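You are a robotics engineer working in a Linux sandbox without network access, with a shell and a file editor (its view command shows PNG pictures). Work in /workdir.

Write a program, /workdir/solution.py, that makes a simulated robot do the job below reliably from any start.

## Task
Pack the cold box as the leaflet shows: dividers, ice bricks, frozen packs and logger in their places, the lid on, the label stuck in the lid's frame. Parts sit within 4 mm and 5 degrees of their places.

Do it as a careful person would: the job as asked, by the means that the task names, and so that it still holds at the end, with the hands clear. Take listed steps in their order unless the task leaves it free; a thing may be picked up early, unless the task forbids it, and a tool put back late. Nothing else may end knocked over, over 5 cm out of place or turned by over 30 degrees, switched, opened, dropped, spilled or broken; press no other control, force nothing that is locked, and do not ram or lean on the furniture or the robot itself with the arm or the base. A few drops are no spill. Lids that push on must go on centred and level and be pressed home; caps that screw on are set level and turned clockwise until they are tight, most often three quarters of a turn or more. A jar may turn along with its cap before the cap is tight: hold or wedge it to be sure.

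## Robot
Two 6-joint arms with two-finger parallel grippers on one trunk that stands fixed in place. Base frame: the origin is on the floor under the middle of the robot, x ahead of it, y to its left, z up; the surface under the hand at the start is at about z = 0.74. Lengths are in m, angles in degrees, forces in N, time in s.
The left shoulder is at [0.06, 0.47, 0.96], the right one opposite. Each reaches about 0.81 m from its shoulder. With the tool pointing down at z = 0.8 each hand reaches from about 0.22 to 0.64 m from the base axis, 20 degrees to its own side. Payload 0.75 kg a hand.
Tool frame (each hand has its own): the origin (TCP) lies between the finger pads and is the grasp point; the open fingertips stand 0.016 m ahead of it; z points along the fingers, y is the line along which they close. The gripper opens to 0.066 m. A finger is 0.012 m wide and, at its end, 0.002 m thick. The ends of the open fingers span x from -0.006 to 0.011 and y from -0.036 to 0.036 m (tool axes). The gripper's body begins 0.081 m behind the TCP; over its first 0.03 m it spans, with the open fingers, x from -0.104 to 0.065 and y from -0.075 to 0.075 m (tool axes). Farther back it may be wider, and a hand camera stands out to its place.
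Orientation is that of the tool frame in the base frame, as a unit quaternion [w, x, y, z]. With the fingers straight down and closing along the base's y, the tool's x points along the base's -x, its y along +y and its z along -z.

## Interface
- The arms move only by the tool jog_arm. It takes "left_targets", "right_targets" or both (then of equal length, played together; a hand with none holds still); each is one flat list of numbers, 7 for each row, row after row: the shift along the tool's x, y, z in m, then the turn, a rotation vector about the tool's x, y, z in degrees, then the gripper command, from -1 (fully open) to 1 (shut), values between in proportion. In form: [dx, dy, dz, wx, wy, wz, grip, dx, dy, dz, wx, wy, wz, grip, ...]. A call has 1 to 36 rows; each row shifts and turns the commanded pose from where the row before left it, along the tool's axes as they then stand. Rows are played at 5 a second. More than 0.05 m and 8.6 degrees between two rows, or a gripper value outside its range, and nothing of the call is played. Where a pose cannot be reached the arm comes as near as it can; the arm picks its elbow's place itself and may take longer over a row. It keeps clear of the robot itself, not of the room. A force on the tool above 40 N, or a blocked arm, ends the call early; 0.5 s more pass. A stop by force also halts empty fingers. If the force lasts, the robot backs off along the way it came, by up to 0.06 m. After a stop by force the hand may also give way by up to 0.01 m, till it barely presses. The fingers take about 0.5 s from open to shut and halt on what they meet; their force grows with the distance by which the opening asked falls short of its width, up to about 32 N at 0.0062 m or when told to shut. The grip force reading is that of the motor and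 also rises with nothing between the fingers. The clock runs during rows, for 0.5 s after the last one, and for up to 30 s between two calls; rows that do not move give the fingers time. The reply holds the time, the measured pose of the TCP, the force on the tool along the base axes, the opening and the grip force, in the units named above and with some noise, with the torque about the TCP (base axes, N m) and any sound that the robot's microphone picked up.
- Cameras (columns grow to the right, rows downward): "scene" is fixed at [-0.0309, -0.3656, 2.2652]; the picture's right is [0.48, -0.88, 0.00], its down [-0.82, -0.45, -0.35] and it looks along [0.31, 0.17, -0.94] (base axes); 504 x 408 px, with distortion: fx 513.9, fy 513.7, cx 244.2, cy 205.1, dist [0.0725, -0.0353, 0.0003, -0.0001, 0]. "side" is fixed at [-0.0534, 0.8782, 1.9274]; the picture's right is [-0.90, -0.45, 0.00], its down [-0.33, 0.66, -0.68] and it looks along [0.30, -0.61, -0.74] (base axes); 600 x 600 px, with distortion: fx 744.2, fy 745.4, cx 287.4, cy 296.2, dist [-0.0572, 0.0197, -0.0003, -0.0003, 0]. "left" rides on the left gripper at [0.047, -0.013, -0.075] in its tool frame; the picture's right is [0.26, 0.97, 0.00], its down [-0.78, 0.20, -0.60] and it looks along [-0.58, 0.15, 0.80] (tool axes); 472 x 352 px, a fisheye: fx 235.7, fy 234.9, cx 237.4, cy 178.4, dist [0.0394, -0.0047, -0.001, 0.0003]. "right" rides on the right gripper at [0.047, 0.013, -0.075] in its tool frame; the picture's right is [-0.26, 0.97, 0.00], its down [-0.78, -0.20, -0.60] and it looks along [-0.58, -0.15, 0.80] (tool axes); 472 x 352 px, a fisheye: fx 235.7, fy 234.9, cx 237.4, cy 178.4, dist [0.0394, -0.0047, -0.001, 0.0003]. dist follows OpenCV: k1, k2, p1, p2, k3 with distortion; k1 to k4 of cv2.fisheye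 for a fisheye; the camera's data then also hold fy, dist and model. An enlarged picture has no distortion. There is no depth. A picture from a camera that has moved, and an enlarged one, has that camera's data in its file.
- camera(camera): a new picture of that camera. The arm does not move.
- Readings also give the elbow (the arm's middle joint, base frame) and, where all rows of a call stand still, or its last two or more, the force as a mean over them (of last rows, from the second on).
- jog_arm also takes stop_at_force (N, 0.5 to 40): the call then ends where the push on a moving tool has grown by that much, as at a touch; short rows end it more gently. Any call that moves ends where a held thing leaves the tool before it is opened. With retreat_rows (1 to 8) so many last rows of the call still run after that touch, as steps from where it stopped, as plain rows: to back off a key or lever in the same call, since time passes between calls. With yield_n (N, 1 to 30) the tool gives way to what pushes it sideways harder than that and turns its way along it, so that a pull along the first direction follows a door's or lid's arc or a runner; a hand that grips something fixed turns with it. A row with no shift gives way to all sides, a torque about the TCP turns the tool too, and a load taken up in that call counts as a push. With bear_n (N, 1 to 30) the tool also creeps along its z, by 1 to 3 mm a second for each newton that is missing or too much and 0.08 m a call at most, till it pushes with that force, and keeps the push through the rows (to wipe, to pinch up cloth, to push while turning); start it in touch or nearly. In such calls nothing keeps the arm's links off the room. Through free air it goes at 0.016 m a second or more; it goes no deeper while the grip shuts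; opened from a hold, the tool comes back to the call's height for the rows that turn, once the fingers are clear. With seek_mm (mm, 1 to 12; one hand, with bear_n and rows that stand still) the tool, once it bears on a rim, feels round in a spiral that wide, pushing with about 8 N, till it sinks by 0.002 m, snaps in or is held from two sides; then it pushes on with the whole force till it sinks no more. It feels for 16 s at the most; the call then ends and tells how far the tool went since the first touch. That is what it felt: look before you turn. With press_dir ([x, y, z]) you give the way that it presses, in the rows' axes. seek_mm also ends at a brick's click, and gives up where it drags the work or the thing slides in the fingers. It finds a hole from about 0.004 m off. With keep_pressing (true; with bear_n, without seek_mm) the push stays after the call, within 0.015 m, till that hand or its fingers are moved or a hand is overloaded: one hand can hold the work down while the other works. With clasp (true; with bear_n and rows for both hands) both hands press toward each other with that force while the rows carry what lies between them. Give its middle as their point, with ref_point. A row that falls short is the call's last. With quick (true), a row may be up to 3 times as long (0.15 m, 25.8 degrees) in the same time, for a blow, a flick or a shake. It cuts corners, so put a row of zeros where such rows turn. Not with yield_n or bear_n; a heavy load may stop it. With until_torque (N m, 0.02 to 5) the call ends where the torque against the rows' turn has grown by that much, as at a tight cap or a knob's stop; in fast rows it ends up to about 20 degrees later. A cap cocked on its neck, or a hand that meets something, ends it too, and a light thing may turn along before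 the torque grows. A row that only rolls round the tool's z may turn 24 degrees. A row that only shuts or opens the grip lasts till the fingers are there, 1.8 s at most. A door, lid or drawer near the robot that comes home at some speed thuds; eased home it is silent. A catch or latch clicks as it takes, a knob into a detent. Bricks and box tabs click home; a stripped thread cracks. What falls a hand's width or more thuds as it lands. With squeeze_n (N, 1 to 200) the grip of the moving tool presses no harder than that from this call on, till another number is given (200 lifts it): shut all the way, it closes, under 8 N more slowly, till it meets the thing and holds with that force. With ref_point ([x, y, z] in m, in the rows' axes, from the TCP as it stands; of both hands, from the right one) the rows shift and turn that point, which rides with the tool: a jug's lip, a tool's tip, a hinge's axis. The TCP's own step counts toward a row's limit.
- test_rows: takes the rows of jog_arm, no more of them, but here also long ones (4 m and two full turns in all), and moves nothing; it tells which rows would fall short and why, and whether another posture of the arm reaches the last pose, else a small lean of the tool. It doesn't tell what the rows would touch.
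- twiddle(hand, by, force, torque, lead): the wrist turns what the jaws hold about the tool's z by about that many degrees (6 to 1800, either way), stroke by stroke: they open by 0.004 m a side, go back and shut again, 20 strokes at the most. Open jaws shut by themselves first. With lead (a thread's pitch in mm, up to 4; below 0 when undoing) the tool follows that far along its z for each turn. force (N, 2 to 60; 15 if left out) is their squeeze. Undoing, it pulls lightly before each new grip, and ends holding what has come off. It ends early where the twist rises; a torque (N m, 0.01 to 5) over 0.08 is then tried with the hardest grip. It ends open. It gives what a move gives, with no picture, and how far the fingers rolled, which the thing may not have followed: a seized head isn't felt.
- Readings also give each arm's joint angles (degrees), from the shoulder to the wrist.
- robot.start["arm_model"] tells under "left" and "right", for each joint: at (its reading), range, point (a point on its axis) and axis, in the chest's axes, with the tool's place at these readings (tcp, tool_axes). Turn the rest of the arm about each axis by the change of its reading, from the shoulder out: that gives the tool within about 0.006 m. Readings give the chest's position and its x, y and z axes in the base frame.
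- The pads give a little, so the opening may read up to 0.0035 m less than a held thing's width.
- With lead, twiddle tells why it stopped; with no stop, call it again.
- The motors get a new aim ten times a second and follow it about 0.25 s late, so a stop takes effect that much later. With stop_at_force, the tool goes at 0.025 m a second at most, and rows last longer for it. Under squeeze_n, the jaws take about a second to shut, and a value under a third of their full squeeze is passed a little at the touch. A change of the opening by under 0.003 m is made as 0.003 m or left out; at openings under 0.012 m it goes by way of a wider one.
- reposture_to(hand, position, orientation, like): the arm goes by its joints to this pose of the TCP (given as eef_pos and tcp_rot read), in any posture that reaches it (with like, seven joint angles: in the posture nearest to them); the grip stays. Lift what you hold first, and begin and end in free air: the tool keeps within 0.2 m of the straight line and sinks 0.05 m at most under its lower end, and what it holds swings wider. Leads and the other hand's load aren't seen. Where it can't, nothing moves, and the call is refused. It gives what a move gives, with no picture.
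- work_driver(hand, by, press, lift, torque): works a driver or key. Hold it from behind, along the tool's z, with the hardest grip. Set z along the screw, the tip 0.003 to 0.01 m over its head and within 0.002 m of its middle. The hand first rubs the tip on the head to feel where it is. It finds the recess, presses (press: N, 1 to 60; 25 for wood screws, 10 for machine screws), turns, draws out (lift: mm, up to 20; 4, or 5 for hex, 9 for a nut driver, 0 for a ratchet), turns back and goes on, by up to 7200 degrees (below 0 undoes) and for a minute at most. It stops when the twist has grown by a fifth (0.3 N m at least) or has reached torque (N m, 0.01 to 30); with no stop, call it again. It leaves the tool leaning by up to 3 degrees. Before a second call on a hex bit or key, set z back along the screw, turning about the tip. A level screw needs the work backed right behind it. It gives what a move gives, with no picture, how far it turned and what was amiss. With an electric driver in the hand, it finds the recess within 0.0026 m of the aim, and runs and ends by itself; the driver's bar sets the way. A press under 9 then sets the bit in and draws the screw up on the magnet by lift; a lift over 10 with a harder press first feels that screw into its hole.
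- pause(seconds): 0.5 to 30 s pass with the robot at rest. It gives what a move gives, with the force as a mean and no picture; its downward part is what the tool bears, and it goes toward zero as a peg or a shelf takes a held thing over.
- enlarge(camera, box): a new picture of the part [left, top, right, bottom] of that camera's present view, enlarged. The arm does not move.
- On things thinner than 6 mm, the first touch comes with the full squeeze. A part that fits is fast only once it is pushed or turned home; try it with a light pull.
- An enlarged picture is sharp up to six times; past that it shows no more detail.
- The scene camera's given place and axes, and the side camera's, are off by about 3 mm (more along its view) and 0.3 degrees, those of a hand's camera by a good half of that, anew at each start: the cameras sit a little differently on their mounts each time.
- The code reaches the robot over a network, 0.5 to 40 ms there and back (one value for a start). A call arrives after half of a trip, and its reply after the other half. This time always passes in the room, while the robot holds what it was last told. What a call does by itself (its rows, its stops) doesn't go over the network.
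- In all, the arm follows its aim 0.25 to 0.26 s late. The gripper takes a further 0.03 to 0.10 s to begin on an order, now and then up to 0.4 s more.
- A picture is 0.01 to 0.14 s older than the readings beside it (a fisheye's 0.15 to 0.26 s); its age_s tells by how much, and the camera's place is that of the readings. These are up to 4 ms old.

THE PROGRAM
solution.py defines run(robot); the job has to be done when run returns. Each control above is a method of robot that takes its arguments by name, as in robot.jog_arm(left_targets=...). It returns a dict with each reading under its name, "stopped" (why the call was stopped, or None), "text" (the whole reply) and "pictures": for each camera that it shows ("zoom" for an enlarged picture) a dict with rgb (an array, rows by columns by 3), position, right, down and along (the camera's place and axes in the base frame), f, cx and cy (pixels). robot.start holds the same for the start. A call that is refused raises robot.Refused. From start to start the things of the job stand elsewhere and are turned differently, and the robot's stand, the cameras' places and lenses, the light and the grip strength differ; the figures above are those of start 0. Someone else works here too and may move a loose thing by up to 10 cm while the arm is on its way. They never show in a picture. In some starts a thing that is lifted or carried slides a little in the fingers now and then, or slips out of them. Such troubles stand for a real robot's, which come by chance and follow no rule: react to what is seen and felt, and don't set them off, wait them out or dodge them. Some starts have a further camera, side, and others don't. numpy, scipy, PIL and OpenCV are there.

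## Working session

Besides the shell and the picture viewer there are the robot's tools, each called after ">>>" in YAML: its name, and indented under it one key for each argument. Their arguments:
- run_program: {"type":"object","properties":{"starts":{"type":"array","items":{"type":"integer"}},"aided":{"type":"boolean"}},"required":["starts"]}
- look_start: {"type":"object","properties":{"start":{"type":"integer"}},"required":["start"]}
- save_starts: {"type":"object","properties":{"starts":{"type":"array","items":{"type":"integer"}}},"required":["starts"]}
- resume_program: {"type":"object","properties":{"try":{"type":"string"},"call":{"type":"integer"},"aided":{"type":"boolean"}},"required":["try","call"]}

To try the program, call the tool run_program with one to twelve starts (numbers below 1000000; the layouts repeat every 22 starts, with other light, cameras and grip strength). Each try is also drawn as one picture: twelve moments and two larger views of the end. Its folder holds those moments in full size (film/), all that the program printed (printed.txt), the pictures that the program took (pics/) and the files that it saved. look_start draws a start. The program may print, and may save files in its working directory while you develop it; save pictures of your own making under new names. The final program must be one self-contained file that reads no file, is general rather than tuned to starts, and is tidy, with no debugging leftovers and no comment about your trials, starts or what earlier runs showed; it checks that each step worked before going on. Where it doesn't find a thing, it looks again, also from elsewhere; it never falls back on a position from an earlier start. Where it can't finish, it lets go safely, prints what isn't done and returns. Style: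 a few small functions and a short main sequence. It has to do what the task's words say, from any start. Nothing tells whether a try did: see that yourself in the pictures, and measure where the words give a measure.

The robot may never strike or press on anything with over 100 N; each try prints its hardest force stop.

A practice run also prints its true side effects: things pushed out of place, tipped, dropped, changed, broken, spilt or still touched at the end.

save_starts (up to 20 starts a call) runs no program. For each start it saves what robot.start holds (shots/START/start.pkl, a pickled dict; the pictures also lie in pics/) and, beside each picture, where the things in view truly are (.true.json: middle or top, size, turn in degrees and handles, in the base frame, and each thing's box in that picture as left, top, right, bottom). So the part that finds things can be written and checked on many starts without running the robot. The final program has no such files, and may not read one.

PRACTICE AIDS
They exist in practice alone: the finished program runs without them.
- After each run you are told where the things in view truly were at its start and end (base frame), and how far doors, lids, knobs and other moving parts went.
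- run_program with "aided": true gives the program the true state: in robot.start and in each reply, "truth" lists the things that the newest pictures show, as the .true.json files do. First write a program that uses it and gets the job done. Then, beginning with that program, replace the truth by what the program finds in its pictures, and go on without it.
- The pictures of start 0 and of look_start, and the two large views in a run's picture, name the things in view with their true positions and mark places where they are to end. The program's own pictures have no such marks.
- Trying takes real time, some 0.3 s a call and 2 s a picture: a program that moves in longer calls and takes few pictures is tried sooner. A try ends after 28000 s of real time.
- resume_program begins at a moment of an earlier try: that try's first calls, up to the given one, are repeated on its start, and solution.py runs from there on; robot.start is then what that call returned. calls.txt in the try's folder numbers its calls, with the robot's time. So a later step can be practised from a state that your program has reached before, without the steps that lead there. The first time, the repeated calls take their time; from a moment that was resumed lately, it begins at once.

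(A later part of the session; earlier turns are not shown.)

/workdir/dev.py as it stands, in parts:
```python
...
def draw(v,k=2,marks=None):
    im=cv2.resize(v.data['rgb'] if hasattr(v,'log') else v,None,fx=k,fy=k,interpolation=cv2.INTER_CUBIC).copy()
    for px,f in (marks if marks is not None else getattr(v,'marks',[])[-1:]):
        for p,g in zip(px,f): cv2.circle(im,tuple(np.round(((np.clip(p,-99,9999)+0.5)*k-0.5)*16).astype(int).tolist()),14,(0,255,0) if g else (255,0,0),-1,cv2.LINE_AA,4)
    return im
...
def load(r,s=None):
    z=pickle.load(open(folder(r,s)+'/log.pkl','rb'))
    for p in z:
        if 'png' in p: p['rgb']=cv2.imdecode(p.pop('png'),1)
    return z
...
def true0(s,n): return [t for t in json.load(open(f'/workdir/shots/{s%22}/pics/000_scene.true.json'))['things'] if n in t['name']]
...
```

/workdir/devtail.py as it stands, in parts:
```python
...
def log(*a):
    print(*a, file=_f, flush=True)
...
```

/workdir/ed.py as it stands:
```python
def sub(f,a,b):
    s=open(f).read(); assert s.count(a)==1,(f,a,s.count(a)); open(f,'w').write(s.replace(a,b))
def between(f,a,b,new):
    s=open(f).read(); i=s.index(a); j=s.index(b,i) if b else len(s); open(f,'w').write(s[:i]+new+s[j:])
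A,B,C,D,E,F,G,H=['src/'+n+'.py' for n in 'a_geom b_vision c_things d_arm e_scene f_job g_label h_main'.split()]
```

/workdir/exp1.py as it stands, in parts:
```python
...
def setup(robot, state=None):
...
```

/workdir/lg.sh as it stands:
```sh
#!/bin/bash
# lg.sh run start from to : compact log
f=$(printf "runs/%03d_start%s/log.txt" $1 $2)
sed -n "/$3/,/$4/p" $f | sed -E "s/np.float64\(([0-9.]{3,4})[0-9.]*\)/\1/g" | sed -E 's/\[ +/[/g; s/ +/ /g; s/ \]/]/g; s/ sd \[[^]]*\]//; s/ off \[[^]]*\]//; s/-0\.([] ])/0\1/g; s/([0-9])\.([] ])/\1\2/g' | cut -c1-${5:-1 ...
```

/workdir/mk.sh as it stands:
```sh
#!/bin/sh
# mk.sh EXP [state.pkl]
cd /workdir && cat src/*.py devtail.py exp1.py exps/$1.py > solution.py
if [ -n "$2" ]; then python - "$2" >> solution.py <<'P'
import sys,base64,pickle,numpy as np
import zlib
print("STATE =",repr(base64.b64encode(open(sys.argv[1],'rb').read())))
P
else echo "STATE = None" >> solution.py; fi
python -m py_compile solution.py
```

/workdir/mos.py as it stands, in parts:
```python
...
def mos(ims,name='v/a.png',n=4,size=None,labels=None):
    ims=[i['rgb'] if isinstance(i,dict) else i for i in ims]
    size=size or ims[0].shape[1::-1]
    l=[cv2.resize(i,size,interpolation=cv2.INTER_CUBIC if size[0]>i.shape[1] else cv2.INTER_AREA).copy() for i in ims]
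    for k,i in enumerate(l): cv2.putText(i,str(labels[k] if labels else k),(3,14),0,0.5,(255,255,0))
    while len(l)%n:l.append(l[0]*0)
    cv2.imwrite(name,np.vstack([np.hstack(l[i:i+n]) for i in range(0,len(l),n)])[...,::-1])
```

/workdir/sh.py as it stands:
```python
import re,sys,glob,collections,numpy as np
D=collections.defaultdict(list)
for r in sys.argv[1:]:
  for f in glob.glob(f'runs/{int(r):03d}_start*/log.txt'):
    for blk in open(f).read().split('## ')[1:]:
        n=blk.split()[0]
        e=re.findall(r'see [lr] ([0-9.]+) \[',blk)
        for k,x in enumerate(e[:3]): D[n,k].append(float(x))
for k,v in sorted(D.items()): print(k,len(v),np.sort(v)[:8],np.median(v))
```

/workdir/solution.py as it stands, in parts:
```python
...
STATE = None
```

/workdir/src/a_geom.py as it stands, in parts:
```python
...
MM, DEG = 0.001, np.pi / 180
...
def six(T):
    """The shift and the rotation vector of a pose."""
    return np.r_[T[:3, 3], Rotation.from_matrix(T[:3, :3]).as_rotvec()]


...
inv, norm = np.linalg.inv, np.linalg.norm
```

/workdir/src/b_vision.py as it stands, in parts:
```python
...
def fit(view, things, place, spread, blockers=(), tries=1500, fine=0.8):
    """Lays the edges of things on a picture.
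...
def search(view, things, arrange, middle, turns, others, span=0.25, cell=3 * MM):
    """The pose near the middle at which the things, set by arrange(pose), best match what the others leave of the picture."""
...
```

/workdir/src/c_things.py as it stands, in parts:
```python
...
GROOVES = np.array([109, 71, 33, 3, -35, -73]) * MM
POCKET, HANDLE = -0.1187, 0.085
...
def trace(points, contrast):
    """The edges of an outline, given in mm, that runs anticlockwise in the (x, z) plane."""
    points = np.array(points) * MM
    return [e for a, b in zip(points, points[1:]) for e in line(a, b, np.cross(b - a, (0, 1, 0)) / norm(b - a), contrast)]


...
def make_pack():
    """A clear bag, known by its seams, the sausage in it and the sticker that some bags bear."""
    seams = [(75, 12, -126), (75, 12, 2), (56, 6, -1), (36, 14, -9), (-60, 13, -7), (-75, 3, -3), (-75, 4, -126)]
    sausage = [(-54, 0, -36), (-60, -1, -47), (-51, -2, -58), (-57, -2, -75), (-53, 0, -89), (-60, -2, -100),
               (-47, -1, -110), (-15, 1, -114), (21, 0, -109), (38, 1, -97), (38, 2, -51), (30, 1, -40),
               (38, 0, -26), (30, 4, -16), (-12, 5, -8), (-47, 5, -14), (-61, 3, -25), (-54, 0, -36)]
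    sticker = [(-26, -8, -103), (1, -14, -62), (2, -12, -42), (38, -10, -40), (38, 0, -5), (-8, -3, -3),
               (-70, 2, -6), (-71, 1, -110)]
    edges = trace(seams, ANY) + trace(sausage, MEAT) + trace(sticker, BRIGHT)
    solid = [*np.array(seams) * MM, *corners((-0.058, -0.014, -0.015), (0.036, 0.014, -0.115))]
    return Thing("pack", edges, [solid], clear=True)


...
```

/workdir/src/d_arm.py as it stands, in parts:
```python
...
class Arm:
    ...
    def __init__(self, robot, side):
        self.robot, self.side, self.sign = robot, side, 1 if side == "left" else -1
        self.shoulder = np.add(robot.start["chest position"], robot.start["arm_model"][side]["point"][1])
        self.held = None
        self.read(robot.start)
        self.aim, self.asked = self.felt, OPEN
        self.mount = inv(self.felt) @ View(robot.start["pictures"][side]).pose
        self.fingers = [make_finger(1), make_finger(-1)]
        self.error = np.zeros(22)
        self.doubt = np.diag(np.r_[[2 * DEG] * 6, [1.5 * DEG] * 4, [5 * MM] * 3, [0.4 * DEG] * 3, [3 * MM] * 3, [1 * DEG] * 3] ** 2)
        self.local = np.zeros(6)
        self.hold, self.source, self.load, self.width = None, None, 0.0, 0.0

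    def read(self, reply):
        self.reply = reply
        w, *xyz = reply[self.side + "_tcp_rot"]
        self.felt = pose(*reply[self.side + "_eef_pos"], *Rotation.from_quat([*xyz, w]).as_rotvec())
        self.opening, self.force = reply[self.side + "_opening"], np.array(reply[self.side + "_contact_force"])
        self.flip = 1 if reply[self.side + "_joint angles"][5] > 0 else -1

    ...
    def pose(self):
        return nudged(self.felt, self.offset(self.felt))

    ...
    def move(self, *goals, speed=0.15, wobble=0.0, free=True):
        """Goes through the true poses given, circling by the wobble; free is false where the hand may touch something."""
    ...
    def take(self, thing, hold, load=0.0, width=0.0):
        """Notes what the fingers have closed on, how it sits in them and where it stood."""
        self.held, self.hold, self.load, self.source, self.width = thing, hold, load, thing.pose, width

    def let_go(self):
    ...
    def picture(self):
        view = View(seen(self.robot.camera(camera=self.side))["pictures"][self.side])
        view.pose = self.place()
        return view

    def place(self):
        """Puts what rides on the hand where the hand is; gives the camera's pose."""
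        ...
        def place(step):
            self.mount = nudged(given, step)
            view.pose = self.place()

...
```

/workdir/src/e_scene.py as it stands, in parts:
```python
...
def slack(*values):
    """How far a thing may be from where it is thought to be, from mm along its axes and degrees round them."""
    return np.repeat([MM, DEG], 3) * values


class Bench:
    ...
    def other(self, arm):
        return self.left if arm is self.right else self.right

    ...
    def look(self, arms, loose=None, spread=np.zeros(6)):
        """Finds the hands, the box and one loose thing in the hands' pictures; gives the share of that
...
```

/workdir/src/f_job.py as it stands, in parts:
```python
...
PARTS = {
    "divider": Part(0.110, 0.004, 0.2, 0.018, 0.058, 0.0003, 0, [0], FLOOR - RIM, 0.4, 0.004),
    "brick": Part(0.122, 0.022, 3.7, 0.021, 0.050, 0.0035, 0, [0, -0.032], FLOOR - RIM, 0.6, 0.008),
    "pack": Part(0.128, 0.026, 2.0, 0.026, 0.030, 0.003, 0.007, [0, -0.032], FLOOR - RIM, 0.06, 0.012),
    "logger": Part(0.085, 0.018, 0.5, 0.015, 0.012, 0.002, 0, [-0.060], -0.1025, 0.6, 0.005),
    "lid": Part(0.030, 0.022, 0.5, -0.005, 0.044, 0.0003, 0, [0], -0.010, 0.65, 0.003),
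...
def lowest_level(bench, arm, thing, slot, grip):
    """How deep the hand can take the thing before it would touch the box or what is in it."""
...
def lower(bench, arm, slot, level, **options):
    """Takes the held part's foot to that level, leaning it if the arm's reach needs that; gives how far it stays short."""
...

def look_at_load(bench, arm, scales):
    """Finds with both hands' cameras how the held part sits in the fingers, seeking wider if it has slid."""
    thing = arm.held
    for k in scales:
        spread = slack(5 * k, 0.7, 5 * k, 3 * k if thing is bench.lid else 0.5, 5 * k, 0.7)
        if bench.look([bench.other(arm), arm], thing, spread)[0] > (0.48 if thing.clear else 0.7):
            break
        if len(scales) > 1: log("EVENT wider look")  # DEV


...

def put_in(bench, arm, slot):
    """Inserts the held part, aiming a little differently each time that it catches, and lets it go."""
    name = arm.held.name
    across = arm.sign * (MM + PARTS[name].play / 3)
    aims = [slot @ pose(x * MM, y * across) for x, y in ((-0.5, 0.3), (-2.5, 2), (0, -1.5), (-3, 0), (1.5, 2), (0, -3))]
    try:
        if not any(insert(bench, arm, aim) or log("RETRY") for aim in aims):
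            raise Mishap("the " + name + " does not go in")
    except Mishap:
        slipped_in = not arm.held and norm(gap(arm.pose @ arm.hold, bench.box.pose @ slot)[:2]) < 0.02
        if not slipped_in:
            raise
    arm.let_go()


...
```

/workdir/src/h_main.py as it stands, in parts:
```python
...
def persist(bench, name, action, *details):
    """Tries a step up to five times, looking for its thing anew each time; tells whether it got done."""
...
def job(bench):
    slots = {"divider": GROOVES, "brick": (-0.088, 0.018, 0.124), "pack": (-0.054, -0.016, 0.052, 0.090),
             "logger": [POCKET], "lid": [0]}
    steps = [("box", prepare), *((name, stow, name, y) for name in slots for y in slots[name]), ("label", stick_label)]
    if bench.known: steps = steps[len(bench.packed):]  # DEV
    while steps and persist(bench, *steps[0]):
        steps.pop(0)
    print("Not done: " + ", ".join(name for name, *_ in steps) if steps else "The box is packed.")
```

```bash
cd /workdir && ./lg.sh 29 41 "## pack 0.09" "does not go" 120 | grep -v "^ loc\|shipping" | sed -E 's/ box \[.*(# [0-9]+)$/ \1/' | head -42;  ./lg.sh 29 35 "the pack slipped out" "does not go" 120 | grep -v "^ loc\|shipping" | sed -E 's/ box \[.*(# [0-9]+)$/ \1/' | sed -n 9,48p
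```

```text
## pack 0.09
 plan 0.011 left 0 [0 35 -0.03 -0.118 0.024 0.105 0.002]
 mv l 664.8 [0.327 0.199 0.924] miss [0.6 1.7 1.5 -0.4 -0.3 0] F [2.3 -1 4.5] 0.0656
 see l 0.33 [-0.1 0 0 -0.3 0 0] # 96
 TRUE [0.395, 0.198, 0.808] -90.0 90 [0.744, 0.872] est-true [-0.4 -2 0] rot [-0.3 0 -2.3]
 mv l 666.6 [0.335 0.193 0.893] miss [-0.3 -3.4 2.8 -0.5 -0.9 0] F [0.5 -1.6 4.8] 0.0478
 mv l 668.3 [0.355 0.194 0.862] miss [0 -1.2 0.5 -0.4 0 0.1] F [-6.1 4.4 0.9] 0.0478
 grip l 0.0253 33.0
 in hand [-0.421 0 -0.184 0 -0.19 0]
 mv l 671.8 [0.355 0.195 0.93] miss [-0.6 0.4 -1.7 0 0.2 0.2] F [-0.3 -0.7 -9.4] 0.0253
 mv l 675.0 [0.372 0.076 1.05] miss [0.8 1.3 -2.6 0.3 0.3 0.1] F [-4 11.3 -5.7] 0.0253
 lower 0.03 lean 0.0 foot [0.2 2.1 27.3 0.3 0.3 0.1]
 mv l 676.3 [0.372 0.075 1.04] miss [1 0.6 2.2 -0.2 0.2 0.3] F [2.8 -1.9 2.4] 0.0253
 lower 0.015 lean 0.0 foot [0.7 0.3 17.1 -0.2 0.2 0.3]
 see r 0.67 [0.1 -0.1 -4.3 -0.1 6.8 0] # 97
 see l 0.15 [0.5 -0.6 -5.4 -0.2 7 0.6] # 98
 TRUE [0.408, 0.077, 0.983] 160.0 93 [0.908, 1.058] est-true [-3.4 -1.2 -1] rot [-0.9 7.3 0.5]
 mv l 679.0 [0.371 0.075 1.02] miss [0.4 -0.3 -6.6 0.4 0.4 -0.1] F [5.5 -12 -0.6] 0.0253
 lower 0.003 lean 0.0 foot [-0.5 0.4 -3.8 0.4 0.4 -0.1]
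 mv l 682.3 [0.374 0.076 1.01] miss [2.6 0.5 4.9 -0.5 -1 0.1] F [3.6 -5.7 2.2] 0.0252
 lower -0.018 lean 0.0 foot [4.6 -0.3 -12.4 -0.5 -1 0.1]
 mv l 683.9 [0.378 0.071 1.006] miss [6.5 3 11.6 -0.8 -1.7 0.3] F [-1.6 8.5 3.3] 0.0252
 lower -0.029 lean 0.0 foot [10.1 1.7 -16.2 -0.7 -1.7 0.3]
 mv l 696.6 [0.39 0.08 0.994] miss [19 4.5 20.3 -1.8 -3 1.1] F [11.5 -6.7 9] 0.0252
 lower -0.05 lean 0.0 foot [25.3 1.7 -27.6 -1.8 -3 1.1]
RETRY
 mv l 698.3 [0.368 0.079 1.052] miss [-1.4 0.5 -1.3 0.1 -0.3 0] F [2.5 -3.5 -5.6] 0.0252
 lower 0.03 lean 0.0 foot [-0.9 0.6 28.9 0.1 -0.3 0]
 mv l 699.7 [0.368 0.078 1.041] miss [-1.5 -1 2.7 -0.2 -0.2 -0.3] F [-0.5 -3 2.7] 0.0252
 lower 0.015 lean 0.0 foot [-1.1 -1.7 17.8 -0.2 -0.2 -0.3]
 see r 0.25 [2.7 0 4 0 -1.5 0] # 99
 see l 0.1 [2.2 -0.5 4.1 -0.3 -1.9 -0.5] # 100
 TRUE [0.382, 0.079, 0.972] 177.0 91 [0.875, 1.069] est-true [30.4 -1.8 19.2] rot [-0.5 -2 -0.7]
EVENT wider look
 see r 0.27 [0.8 0 0.5 0 1.2 0] # 101
 see l 0.11 [0.2 -0.3 0.2 -0.1 0.4 -0.1] # 102
 TRUE [0.382, 0.079, 0.972] 177.0 91 [0.875, 1.069] est-true [30.1 -2.1 19] rot [-0.6 -1.7 -0.7]
EVENT wider look
 see r 0.3 [0.6 0 0 0 0.4 0] # 103
 see l 0.12 [0 0 -0.2 -0.1 -0.5 -0.3] # 104
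 TRUE [0.382, 0.079, 0.972] 177.0 91 [0.875, 1.068] est-true [30.6 -2.1 18.6] rot [-0.7 -2.1 -0.9]
EVENT wider look
## pack 0.052
survey pack [366.4 338.3 872 0 0 -0.4] [0.598 0.622] [171 178] # 92
 plan -0.122 left 2 [0 5 0 -0.13 0.007 0.001 0.012]
 mv r 641.2 [0.399 -0.28 1.074] miss [-1.2 0.6 -0.7 0.4 0.7 0] F [-7.5 0.1 -2] 0.0658
 see r 0.79 None # 93
 mv l 645.7 [0.363 0.336 0.93] miss [-1.2 -2.7 -1.6 -0.4 0.2 -0.2] F [0 -0.5 3.1] 0.066
 see l 0.35 [0.9 1 -0.1 0.1 0 0.3] # 94
 TRUE [0.378, 0.337, 0.808] -86.0 90 [0.744, 0.872] est-true [-2 -0.5 -0.1] rot [0.1 0 0.1]
 mv l 647.5 [0.366 0.339 0.897] miss [-1 -0.2 -0.4 0 0.4 -0.5] F [0.3 -0.1 3.3] 0.048
 mv l 649.2 [0.368 0.338 0.861] miss [-1.4 -1.4 -0.8 0 0.4 -0.6] F [0.7 -0.1 3.3] 0.048
 grip l 0.0254 32.9
 in hand [1.205 0 0.912 0 -0.21 0]
 mv l 652.7 [0.368 0.338 0.931] miss [-0.1 -0.1 -0.5 0 0.2 0.2] F [0.5 -0.7 -7.1] 0.0254
 mv l 657.3 [0.403 0.047 1.045] miss [1.1 -0.2 -6.9 1.1 0.3 -0.2] F [-9.8 13.3 -8.5] 0.0247
 lower 0.03 lean 2.8 foot [0.4 2.1 23 -1.6 0.3 -0.2]
 mv l 658.6 [0.403 0.041 1.031] miss [1.6 -2.3 -6 0.6 0.3 0.3] F [8.6 -10.1 1.2] 0.0247
 lower 0.015 lean 1.0 foot [0.9 -1 9 -0.4 0.3 0.4]
 see r 0.67 [-1.7 0.1 1.2 0.1 0.3 0.1] # 95
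 see l 0.16 [-1.5 -0.7 4.9 -0.3 0 0.1] # 96
 TRUE [0.413, 0.041, 0.972] 96.0 94 [0.907, 1.038] est-true [-2.9 -1.7 7] rot [-0.7 0.6 0.3]
 mv l 661.0 [0.405 0.043 1.02] miss [1.3 0.9 0 0.1 -0.1 0.3] F [8.6 -10.2 -1.1] 0.0247
 lower 0.003 lean 0.2 foot [1.5 1 3 -0.2 -0.1 0.3]
 mv l 665.6 [0.401 0.04 1.005] miss [-2.8 -1.3 5.8 -0.6 -0.2 -0.5] F [8.2 -9.9 1.8] 0.0244
 lower -0.018 lean 0.0 foot [-2.3 -2.5 -12.2 -0.6 -0.2 -0.5]
 mv l 667.1 [0.401 0.031 0.998] miss [-2.8 -3.5 9.2 -1.1 -0.6 -0.6] F [-10.2 12.5 -0.7] 0.0244
 lower -0.029 lean 0.0 foot [-1.7 -5.6 -19.8 -1.1 -0.6 -0.6]
 mv l 679.2 [0.392 0.034 0.977] miss [-11.3 -7.6 9.8 -0.8 -0.1 -1.2] F [-0.7 -3.8 -0.6] 0.0242
 lower -0.05 lean 0.0 foot [-11.2 -9.1 -40.2 -0.8 -0.1 -1.2]
RETRY
 mv l 681.0 [0.403 0.051 1.048] miss [1.1 0.9 0.9 0 0.3 0.3] F [11 -14.9 1.7] 0.0242
 lower 0.03 lean 2.5 foot [0.6 1 30.9 -2.5 0.2 0.3]
 mv l 682.5 [0.401 0.045 1.029] miss [-0.7 -1.2 -3.2 0.2 0.2 0] F [-9.5 12.5 -7.4] 0.0242
 lower 0.015 lean 0.5 foot [-1 -0.8 11.8 -0.3 0.2 0]
 see r 0.21 [-0.3 0 -0.6 0 -0.4 0] # 97
 see l 0.4 [1.2 0.3 -1.3 0.5 0.3 -1.3] # 98
 TRUE [0.436, 0.043, 0.984] 9.0 95 [0.886, 1.082] est-true [-26.9 -2 -0.6] rot [0.2 0.3 -1.3]
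EVENT wider look
 see r 0.23 [2.9 0 1.9 0 -3.8 0] # 99
 see l 0.34 [3.1 0 0.7 0 -3.2 -1.1] # 100
 TRUE [0.436, 0.043, 0.984] 9.0 95 [0.886, 1.082] est-true [-20.3 -2.3 0.3] rot [0.1 -2.9 -2.4]
```

```bash
cd /workdir && cat mos.py; python - <<'P'
from dev import *
ims=[];lab=[]
for s,idx in ((42,(85,87)),(41,(97,99)),(35,(95,97))):
    z=load(29,s)
    for i in idx:
        ims.append(draw(z[i]['rgb'],3,z[i]['marks'])[0:720,330:1130]);lab.append(f'{s} {i}')
ims=ims[0::2]+ims[1::2];lab=lab[0::2]+lab[1::2]
mos(ims,'v/a.png',n=3,size=(600,540),labels=lab)
P
```

```text
import cv2,numpy as np
def mos(ims,name='v/a.png',n=4,size=None,labels=None):
    ims=[i['rgb'] if isinstance(i,dict) else i for i in ims]
    size=size or ims[0].shape[1::-1]
    l=[cv2.resize(i,size,interpolation=cv2.INTER_CUBIC if size[0]>i.shape[1] else cv2.INTER_AREA).copy() for i in ims]
    for k,i in enumerate(l): cv2.putText(i,str(labels[k] if labels else k),(3,14),0,0.5,(255,255,0))
    while len(l)%n:l.append(l[0]*0)
    cv2.imwrite(name,np.vstack([np.hstack(l[i:i+n]) for i in range(0,len(l),n)])[...,::-1])
```

View /workdir/v/a.png

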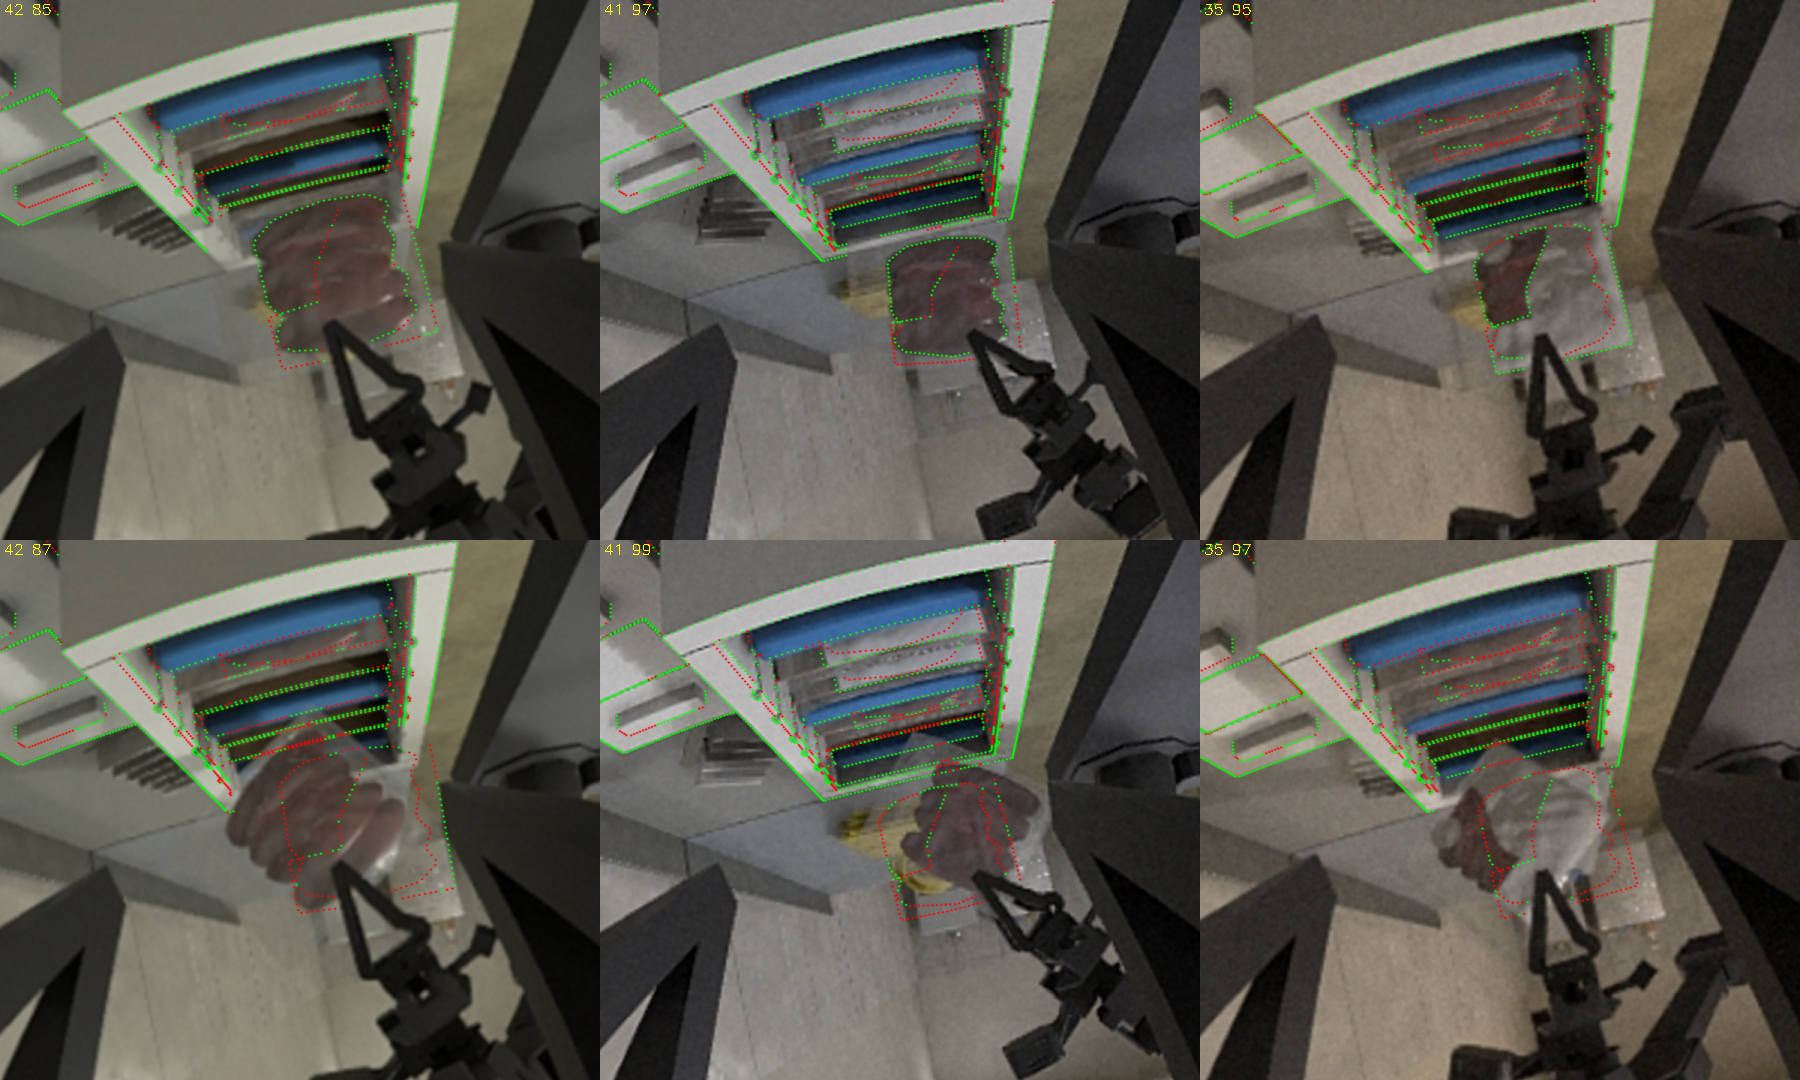

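```bash
cd /workdir && cat > ps.py <<'P'
import re,sys,glob,numpy as np
np.set_printoptions(precision=1,suppress=True,linewidth=200)
V=lambda s:np.array(s.replace(',',' ').split(),float)
rows=[]
for r in sys.argv[2:]:
  for f in sorted(glob.glob(f'runs/{int(r):03d}_start*/log.txt')):
    base=[]
    for blk in open(f).read().split('## ')[1:]:
        n=blk.split()[0]
        if n not in('brick','pack') or 'lower 0.015' not in blk: continue
        a=blk[blk.index('lower 0.015'):]
        et=V(re.search(r'est-true \[([^\]]*)',a)[1])
        if n=='brick': base.append(et); continue
        p=V(re.search(r'plan .*\[([^\]]*)',blk)[1])[-6:]
        s=re.findall(r'see [lr] ([0-9.]+) \[([^\]]*)',a)
        t=re.search(r'TRUE \[[^\]]*\] (\S+) (\S+) \[([^\]]*)',a);rot=V(re.search(r'rot \[([^\]]*)',a)[1])
        first=a.split('RETRY')[0]
        sh=[(float(l),V(v)) for l,v in re.findall(r'lower (\S+) lean \S+ foot \[([^\]]*)',first)]
        end=re.findall(r'in hand \[([^\]]*)',a)
        rows.append((f[5:8],f.split('start')[1].split('/')[0],blk.split()[1],int(p[0]),int(p[1]*1e3),'r',V(s[0][1])[[0,2,4]],'l',V(s[1][1])[[0,2,4]],'et',et-np.mean(base,0),'tilt',int(t[2])-90,rot[0],'short',np.array([v[2]-l*1e3 for l,v in sh[2:5]]).round().astype(int),'end',V(end[0])[[2,4]] if end else None,'R'*a.count('RETRY')))
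for r in rows:
    if sys.argv[1]=='a' or r[-1] or abs(r[4])>12 or r[-2] is None or abs(r[-2]).max()>6: print(re.sub(' +',' ',' '.join(map(str,r))))
E=np.array([r[10] for r in rows]);print(len(rows),'mean',E.mean(0),'sd',E.std(0))
D=np.array([r[8]-r[6] for r in rows]);print('left change',D.mean(0),D.std(0),'corr x',np.corrcoef(D[:,0]-1.1*D[:,2],E[:,0])[0,1],'z',np.corrcoef(D[:,1],E[:,2])[0,1])
for y in ('-0.054','-0.016','0.052','0.09'):
    k=[r for r in rows if r[2]==y];print(y,np.mean([r[10] for r in k],0),np.std([r[10] for r in k],0),'end',np.median([r[-2] for r in k if r[-2] is not None],0))
P
python ps.py s 24 25 26 29
```

```text
025 15 -0.016 25 0 r [-0.8 -0.8 -0. ] l [-1.2 -0.7 -0.1] et [-0.4 -3.3 -0.9] tilt -1 -4.5 short [7] end [-0.2 0.1] R
025 21 -0.054 40 0 r [-0.9 -0.7 -2.4] l [-2. 0.3 -2.5] et [-2.2 -3.5 -0.1] tilt 0 -3.8 short [ 0 -2 17] end None RRRRR
026 36 -0.016 25 0 r [-2.1 -4.3 -1.3] l [-2.8 -6.5 -1.5] et [-1.7 -1.8 -7.5] tilt -2 -3.8 short [ -4 -17 7] end [-0.6 -4.7] R
029 22 -0.054 35 -26 r [-0.7 0.6 -1.2] l [-0.1 0.4 -1. ] et [-1.6 -3.8 -0.1] tilt -3 -4.7 short [ 0 4 -10] end [2.3 0.2] 
029 35 0.052 5 0 r [-1.7 1.2 0.3] l [-1.5 4.9 -0. ] et [-2.5 -2.9 6.5] tilt 4 -0.7 short [ 6 9 10] end None RRRRRR
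029 41 0.09 35 -30 r [ 0.1 -4.3 6.8] l [ 0.5 -5.4 7. ] et [-3.4 -3.2 -1.4] tilt 3 -0.9 short [ 6 13 22] end None RRRRRR
029 42 -0.016 25 0 r [-0.4 1. -0.9] l [-0.8 0.2 -0.6] et [-2. -1.6 -2. ] tilt -1 -3.6 short [ 1 4 11] end None RRRRRR
029 48 0.09 -10 0 r [-4.4 -2.7 -0.1] l [-3.1 -0.6 0.1] et [-2.2 -3.6 -3.2] tilt 0 -5.0 short [-3 0 14] end [-3. -4.5] RR
130 mean [-1.5 -2.1 -1.6] sd [0.9 1.2 1.7]
left change [-0.3 -0.  -0. ] [0.7 0.8 0.3] corr x 0.1410978203966394 z 0.3806476868765958
-0.054 [-1.8 -2.7 -0.9] [0.9 1.  1.2] end [ 0.5 -2.4]
-0.016 [-1.7 -2.6 -0.8] [1.2 1.1 1.8] end [-0.1 -1.6]
0.052 [-1.3 -1.4 -2. ] [0.8 1.  1.7] end [-0.9 -0.6]
0.09 [-1.3 -1.5 -2.7] [0.7 1.2 1. ] end [-0.8 -0.4]
```

```bash
cd /workdir && sed -i 's/e\[:3\]/e[:4]/' sh.py && python sh.py 25 26 29 | grep -E ", (1|3)\)"; grep -h -A0 "^  in hand" runs/02[569]_*/log.txt | python -c "
import sys,re,numpy as np
A=np.array([re.search(r'\[([^\]]*)',l)[1].split() for l in sys.stdin],float);print(np.sort(abs(A[:,4]))[-15:])"; python -c "
from dev import *
print(true0(0,'pack')[0])"; for s in 42 41 35 38; do grep SAVE runs/029_start$s/log.txt | tail -n +10 | tr '\n' ' '; echo; done; grep -h "lower 0.03 " runs/029*/log.txt | awk '{print $4}' | sort -n | tail -5
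```

```text
('brick', 1) 87 [0.78 0.82 0.82 0.84 0.85 0.85 0.85 0.86] 0.96
('brick', 3) 87 [0.8  0.8  0.81 0.81 0.82 0.83 0.84 0.85] 0.96
('divider', 1) 180 [0.71 0.75 0.76 0.76 0.77 0.77 0.77 0.77] 0.81
('divider', 3) 180 [0.66 0.72 0.73 0.73 0.74 0.75 0.76 0.76] 0.82
('label', 1) 25 [0.82 0.89 0.9  0.9  0.92 0.97 0.97 0.97] 0.99
('lid', 1) 26 [0.32 0.4  0.4  0.51 0.8  0.8  0.83 0.83] 0.85
('lid', 3) 26 [0.4  0.42 0.45 0.77 0.78 0.79 0.79 0.79] 0.845
('logger', 1) 27 [0.82 0.88 0.88 0.88 0.88 0.89 0.89 0.9 ] 0.93
('logger', 3) 27 [1. 1. 1. 1. 1. 1. 1. 1.] 1.0
('pack', 1) 118 [0.47 0.5  0.5  0.51 0.51 0.52 0.52 0.52] 0.645
('pack', 3) 118 [0.21 0.25 0.26 0.43 0.44 0.45 0.46 0.48] 0.615
{'name': 'frozen portion pack', 'centre': [0.345, 0.434, 0.808], 'size': [0.128, 0.15, 0.03], 'yaw': -69.0, 'tilt': 90, 'foot_top_z': [0.744, 0.872], 'box': [62, 129, 83, 185]}
SAVE brick0 499.5 SAVE pack3 551.6 SAVE pack2 785.4 SAVE pack1 858.4 
SAVE brick0 500.7 SAVE pack3 551.3 SAVE pack2 604.0 SAVE pack1 656.9 
SAVE brick0 500.6 SAVE pack3 550.6 SAVE pack2 600.0 SAVE pack1 903.5 SAVE pack0 993.8 SAVE logger0 1039.0 SAVE lid0 1107.8 SAVE label1 1238.9 
SAVE brick0 505.2 SAVE pack3 575.0 SAVE pack2 625.2 SAVE pack1 678.0 SAVE pack0 730.9 SAVE logger0 776.7 
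10.0
10.2
11.8
11.8
11.8Traceback (most recent call last):
  File "<string>", line 3, in <module>
    A=np.array([re.search(r'\[([^\]]*)',l)[1].split() for l in sys.stdin],float);print(np.sort(abs(A[:,4]))[-15:])
                ~~~~~~~~~~~~~~~~~~~~~~~~~~^^^
TypeError: 'NoneType' object is not subscriptable
```

```bash
cd /workdir && python - <<'P'
from ed import *
sub(D, "self.hold, self.source, self.load, self.width = None, None, 0.0, 0.0", "self.hold = self.first_hold = self.source = None\n        self.load = self.width = 0.0")
sub(D, '''        self.held, self.hold, self.load, self.source, self.width = thing, hold, load, thing.pose, width
''', '''        self.held, self.load, self.source, self.width = thing, load, thing.pose, width
        self.hold = self.first_hold = hold

    @property
    def tilt(self):
        """How far the held thing has turned between the pads since it was taken."""
        return six(inv(self.first_hold) @ self.hold)[4]

    def slide(self, hold, step):
        """Notes that the held thing has gone from that hold by a step along its axes, turning about the pads."""
        pads = pose(*inv(hold)[:3, 3])
        self.hold = hold @ pads @ pose(*step) @ inv(pads)
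        self.place()
''')
between(F, "def look_at_load", "def put_in", '''def seek_load(bench, arm, least):
    """Seeks the held part in all the ways in which it may have slid or turned; the lid rolls about its handle."""
    view, was, finds = bench.other(arm).picture(), arm.hold, [(30, 0, arm.hold)]
    axis, blockers = np.eye(6)[3 if arm.held is bench.lid else 4], bench.known + arm.fingers
    for turn in np.arange(-40, 41, 8) * DEG:
        spread = slack(4, 0.5, 10, 1, 2, 0.7) + 3 * DEG * axis
        share, hits = fit(view, [arm.held], lambda step: arm.slide(was, step + turn * axis), spread, blockers)[2][0]
        log("   seek", round(turn / DEG), round(share, 2), hits, np.round(six(inv(was) @ arm.hold) / U, 1))  # DEV
        finds.append((hits * (share > least), len(finds), arm.hold))
    arm.hold = max(finds)[2]


def look_at_load(bench, arm, scale=1.0):
    """Finds with both hands' cameras how the held part sits in the fingers; gives how far it has turned in them."""
    thing, was, tilt, arms = arm.held, arm.hold, arm.tilt, [bench.other(arm), arm]
    spread = slack(5 * scale, 0.7, 5 * scale, 2 if thing is bench.lid else 0.5, 5 * scale, 0.7)
    least = 0.48 if thing.clear else 0.7
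    if bench.look(arms, thing, spread)[0] < least:
        log("EVENT wider look")  # DEV
        arm.hold = was
        seek_load(bench, arm, 0.87 * least)
        bench.look(arms, thing, spread / 2)
    return abs(arm.tilt - tilt)


def hover(bench, arm, slot):
    """Holds the part over its slot and looks at it."""
    lower(bench, arm, slot, 0.03)
    lower(bench, arm, slot, 0.02, speed=0.04)
    look_at_load(bench, arm)


def straighten(bench, arm):
    """Sets the lower corner of a part that has turned in the fingers on the rim and rolls the part upright."""
    log("EVENT straighten", round(arm.tilt / DEG, 1))  # DEV
    tilt, side = arm.tilt, np.sign(arm.tilt)
    corner = pose(x=side * arm.held.edges[:, 0].max(), z=-PARTS[arm.held.name].height)
    rim = bench.box.pose @ pose(side * 0.091, arm.sign * 0.052)
    way = [rim @ pose(ry=angle) @ inv(arm.hold @ corner) for angle in np.linspace(tilt, 0, 4)]
    arm.move(pose(z=0.02) @ way[0], speed=0.06)
    arm.move(*way, speed=0.01, free=False)
    arm.slide(arm.hold, (0, 0, 0, 0, -tilt, 0))


def insert(bench, arm, slot):
    """Works the held part into its slot as deep as the hand can follow; tells whether it went in."""
    part = PARTS[arm.held.name]
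    hover(bench, arm, slot)
    if abs(arm.tilt) > 8 * DEG:
        straighten(bench, arm)
        hover(bench, arm, slot)
    level, last = 0.02, lowest_level(bench, arm, arm.held, slot, inv(arm.hold))
    for lip in part.lips:
        lower(bench, arm, slot @ pose(y=-part.seam * (lip < 0)), lip + 0.004, speed=0.04, free=level > 0)
        level = max(lip - 0.018, part.floor)
        if lower(bench, arm, slot, level, speed=0.004, wobble=0.0035, free=False) > 0.006:
            return False
        if level < last + 0.004:
            return True
        if look_at_load(bench, arm, 0.5) > 7 * DEG:
            return False
    levels = np.linspace(level, last, 2 + int((level - last) / 0.03))[1:]
    return all(lower(bench, arm, slot, level, speed=0.015, wobble=0.002, free=False) < 0.012 for level in levels)


''')
sub(H, '"pack": (-0.054, -0.016, 0.052, 0.090)', '"pack": (-0.056, -0.018, 0.0505, 0.0885)')
P
grep -n "seams\|sausage\|sticker" src/c_things.py | head -3
```

```text
141:    """A clear bag, known by its seams, the sausage in it and the sticker that some bags bear."""
142:    seams = [(75, 12, -126), (75, 12, 2), (56, 6, -1), (36, 14, -9), (-60, 13, -7), (-75, 3, -3), (-75, 4, -126)]
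143:    sausage = [(-54, 0, -36), (-60, -1, -47), (-51, -2, -58), (-57, -2, -75), (-53, 0, -89), (-60, -2, -100),
```

```bash
cd /workdir && python - <<'P'
import re
from ed import *
s=open(C).read()
i=s.index("    sausage = [");j=s.index("    edges = trace(seams")
s=s[:i]+re.sub(r"\((-?\d+),",lambda m:f"({int(m[1])-2},",s[i:j])+s[j:]
open(C,'w').write(s)
P
sed -n 143,148p src/c_things.py
cat > exps/one.py <<'P'
def main(robot):
    g = setup(robot, STATE)
    slots = {"divider": GROOVES, "brick": (-0.088, 0.018, 0.124), "pack": (-0.056, -0.018, 0.0505, 0.0885), "logger": [POCKET], "lid": [0]}
    name, y = [(name, y) for name in slots for y in slots[name]][len(g.packed) - 1]
    real, bad = insert, list(BAD)
    def spoilt(bench, arm, slot):
        return real(bench, arm, slot @ pose(x=bad.pop(0) * MM) if bad else slot)
    globals()["insert"] = spoilt
    persist(g, name, stow, name, y)
BAD = [9, -9]
P
./mk.sh one runs/029_start42/pack3.pkl; grep -n " 551.6 s\| 55[2-3]\.. s" runs/029_start42/calls.txt;  grep -n " 656.9 s\| 65[78]\.. s" runs/029_start41/calls.txt; grep -n " 776.7 s\| 77[78]\.. s" runs/029_start38/calls.txt;  grep -n " 600.0 s\| 60[01]\.. s" runs/029_start35/calls.txt
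```

```text
    sausage = [(-56, 0, -36), (-62, -1, -47), (-53, -2, -58), (-59, -2, -75), (-55, 0, -89), (-62, -2, -100),
               (-49, -1, -110), (-17, 1, -114), (19, 0, -109), (36, 1, -97), (36, 2, -51), (28, 1, -40),
               (36, 0, -26), (28, 4, -16), (-14, 5, -8), (-49, 5, -14), (-63, 3, -25), (-56, 0, -36)]
    sticker = [(-28, -8, -103), (-1, -14, -62), (0, -12, -42), (36, -10, -40), (36, 0, -5), (-10, -3, -3),
               (-72, 2, -6), (-73, 1, -110)]
    edges = trace(seams, ANY) + trace(sausage, MEAT) + trace(sticker, BRIGHT)
257:257 551.6 s jog_arm
258:258 551.6 s camera
259:259 552.3 s camera
302:302 656.9 s jog_arm
303:303 656.9 s camera
304:304 657.5 s camera
358:358 776.7 s jog_arm
359:359 776.7 s camera
360:360 777.4 s camera
277:277 600.0 s jog_arm
278:278 600.1 s camera
279:279 600.8 s camera
```

>>> resume_program:
  try: "029_start42"
  call: 259
  aided: true

```text
start 42: the program ran to its end; ended at 680 s after 63 calls; force stops 0; side effects: none; picture: runs/030_start42/film.png
truly, at the start (base frame, m): card divider middle [0.406, -0.227, 0.799], turned -93.0 degrees; card divider middle [0.404, -0.267, 0.799], turned -93.0 degrees; card divider middle [0.402, -0.307, 0.799], turned -93.0 degrees; card divider middle [0.401, -0.346, 0.799], turned -93.0 degrees; card divider middle [0.399, -0.386, 0.799], turned -93.0 degrees; card divider middle [0.397, -0.426, 0.799], turned -93.0 degrees; ice brick middle [0.604, 0.326, 0.805], turned -77.0 degrees; ice brick middle [0.618, 0.269, 0.805], turned -77.0 degrees; ice brick middle [0.631, 0.213, 0.805], turned -77.0 degrees; frozen portion pack middle [0.399, 0.416, 0.808], turned -87.0 degrees; frozen portion pack middle [0.398, 0.352, 0.808],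 turned -87.0 degrees; frozen portion pack middle [0.397, 0.288, 0.808], turned -87.0 degrees; frozen portion pack middle [0.397, 0.224, 0.808], turned -87.0 degrees; temperature logger middle [0.631, -0.229, 0.782], turned -62.0 degrees; cold box lid middle [0.65, -0.02, 0.765], turned -93.0 degrees; shipping label middle [0.606, -0.446, 0.815], turned -55.0 degrees
truly, at the end (base frame, m): card divider middle [0.41, -0.087, 0.818], turned -90.0 degrees; card divider middle [0.412, 0.095, 0.818], turned -90.0 degrees; card divider middle [0.41, 0.057, 0.818], turned -90.0 degrees; card divider middle [0.41, 0.019, 0.818], turned -90.0 degrees; card divider middle [0.411, -0.011, 0.818], turned -90.0 degrees; card divider middle [0.411, -0.049, 0.818], turned -90.0 degrees; ice brick middle [0.411, 0.005, 0.824], turned -90.0 degrees; ice brick middle [0.413, 0.112, 0.824], turned -90.0 degrees; ice brick middle [0.408, -0.102, 0.824], turned -90.0 degrees; frozen portion pack middle [0.399, 0.415, 0.808], turned -88.0 degrees; frozen portion pack middle [0.398, 0.351, 0.808], turned -88.0 degrees; frozen portion pack middle [0.414, -0.027, 0.827], turned 90.0 degrees; frozen portion pack middle [0.413, -0.067, 0.827], turned -89.0 degrees; temperature logger middle [0.631, -0.229, 0.782], turned -62.0 degrees; cold box lid middle [0.65, -0.02, 0.765], turned -93.0 degrees; shipping label middle [0.606, -0.446, 0.815], turned -55.0 degrees
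```

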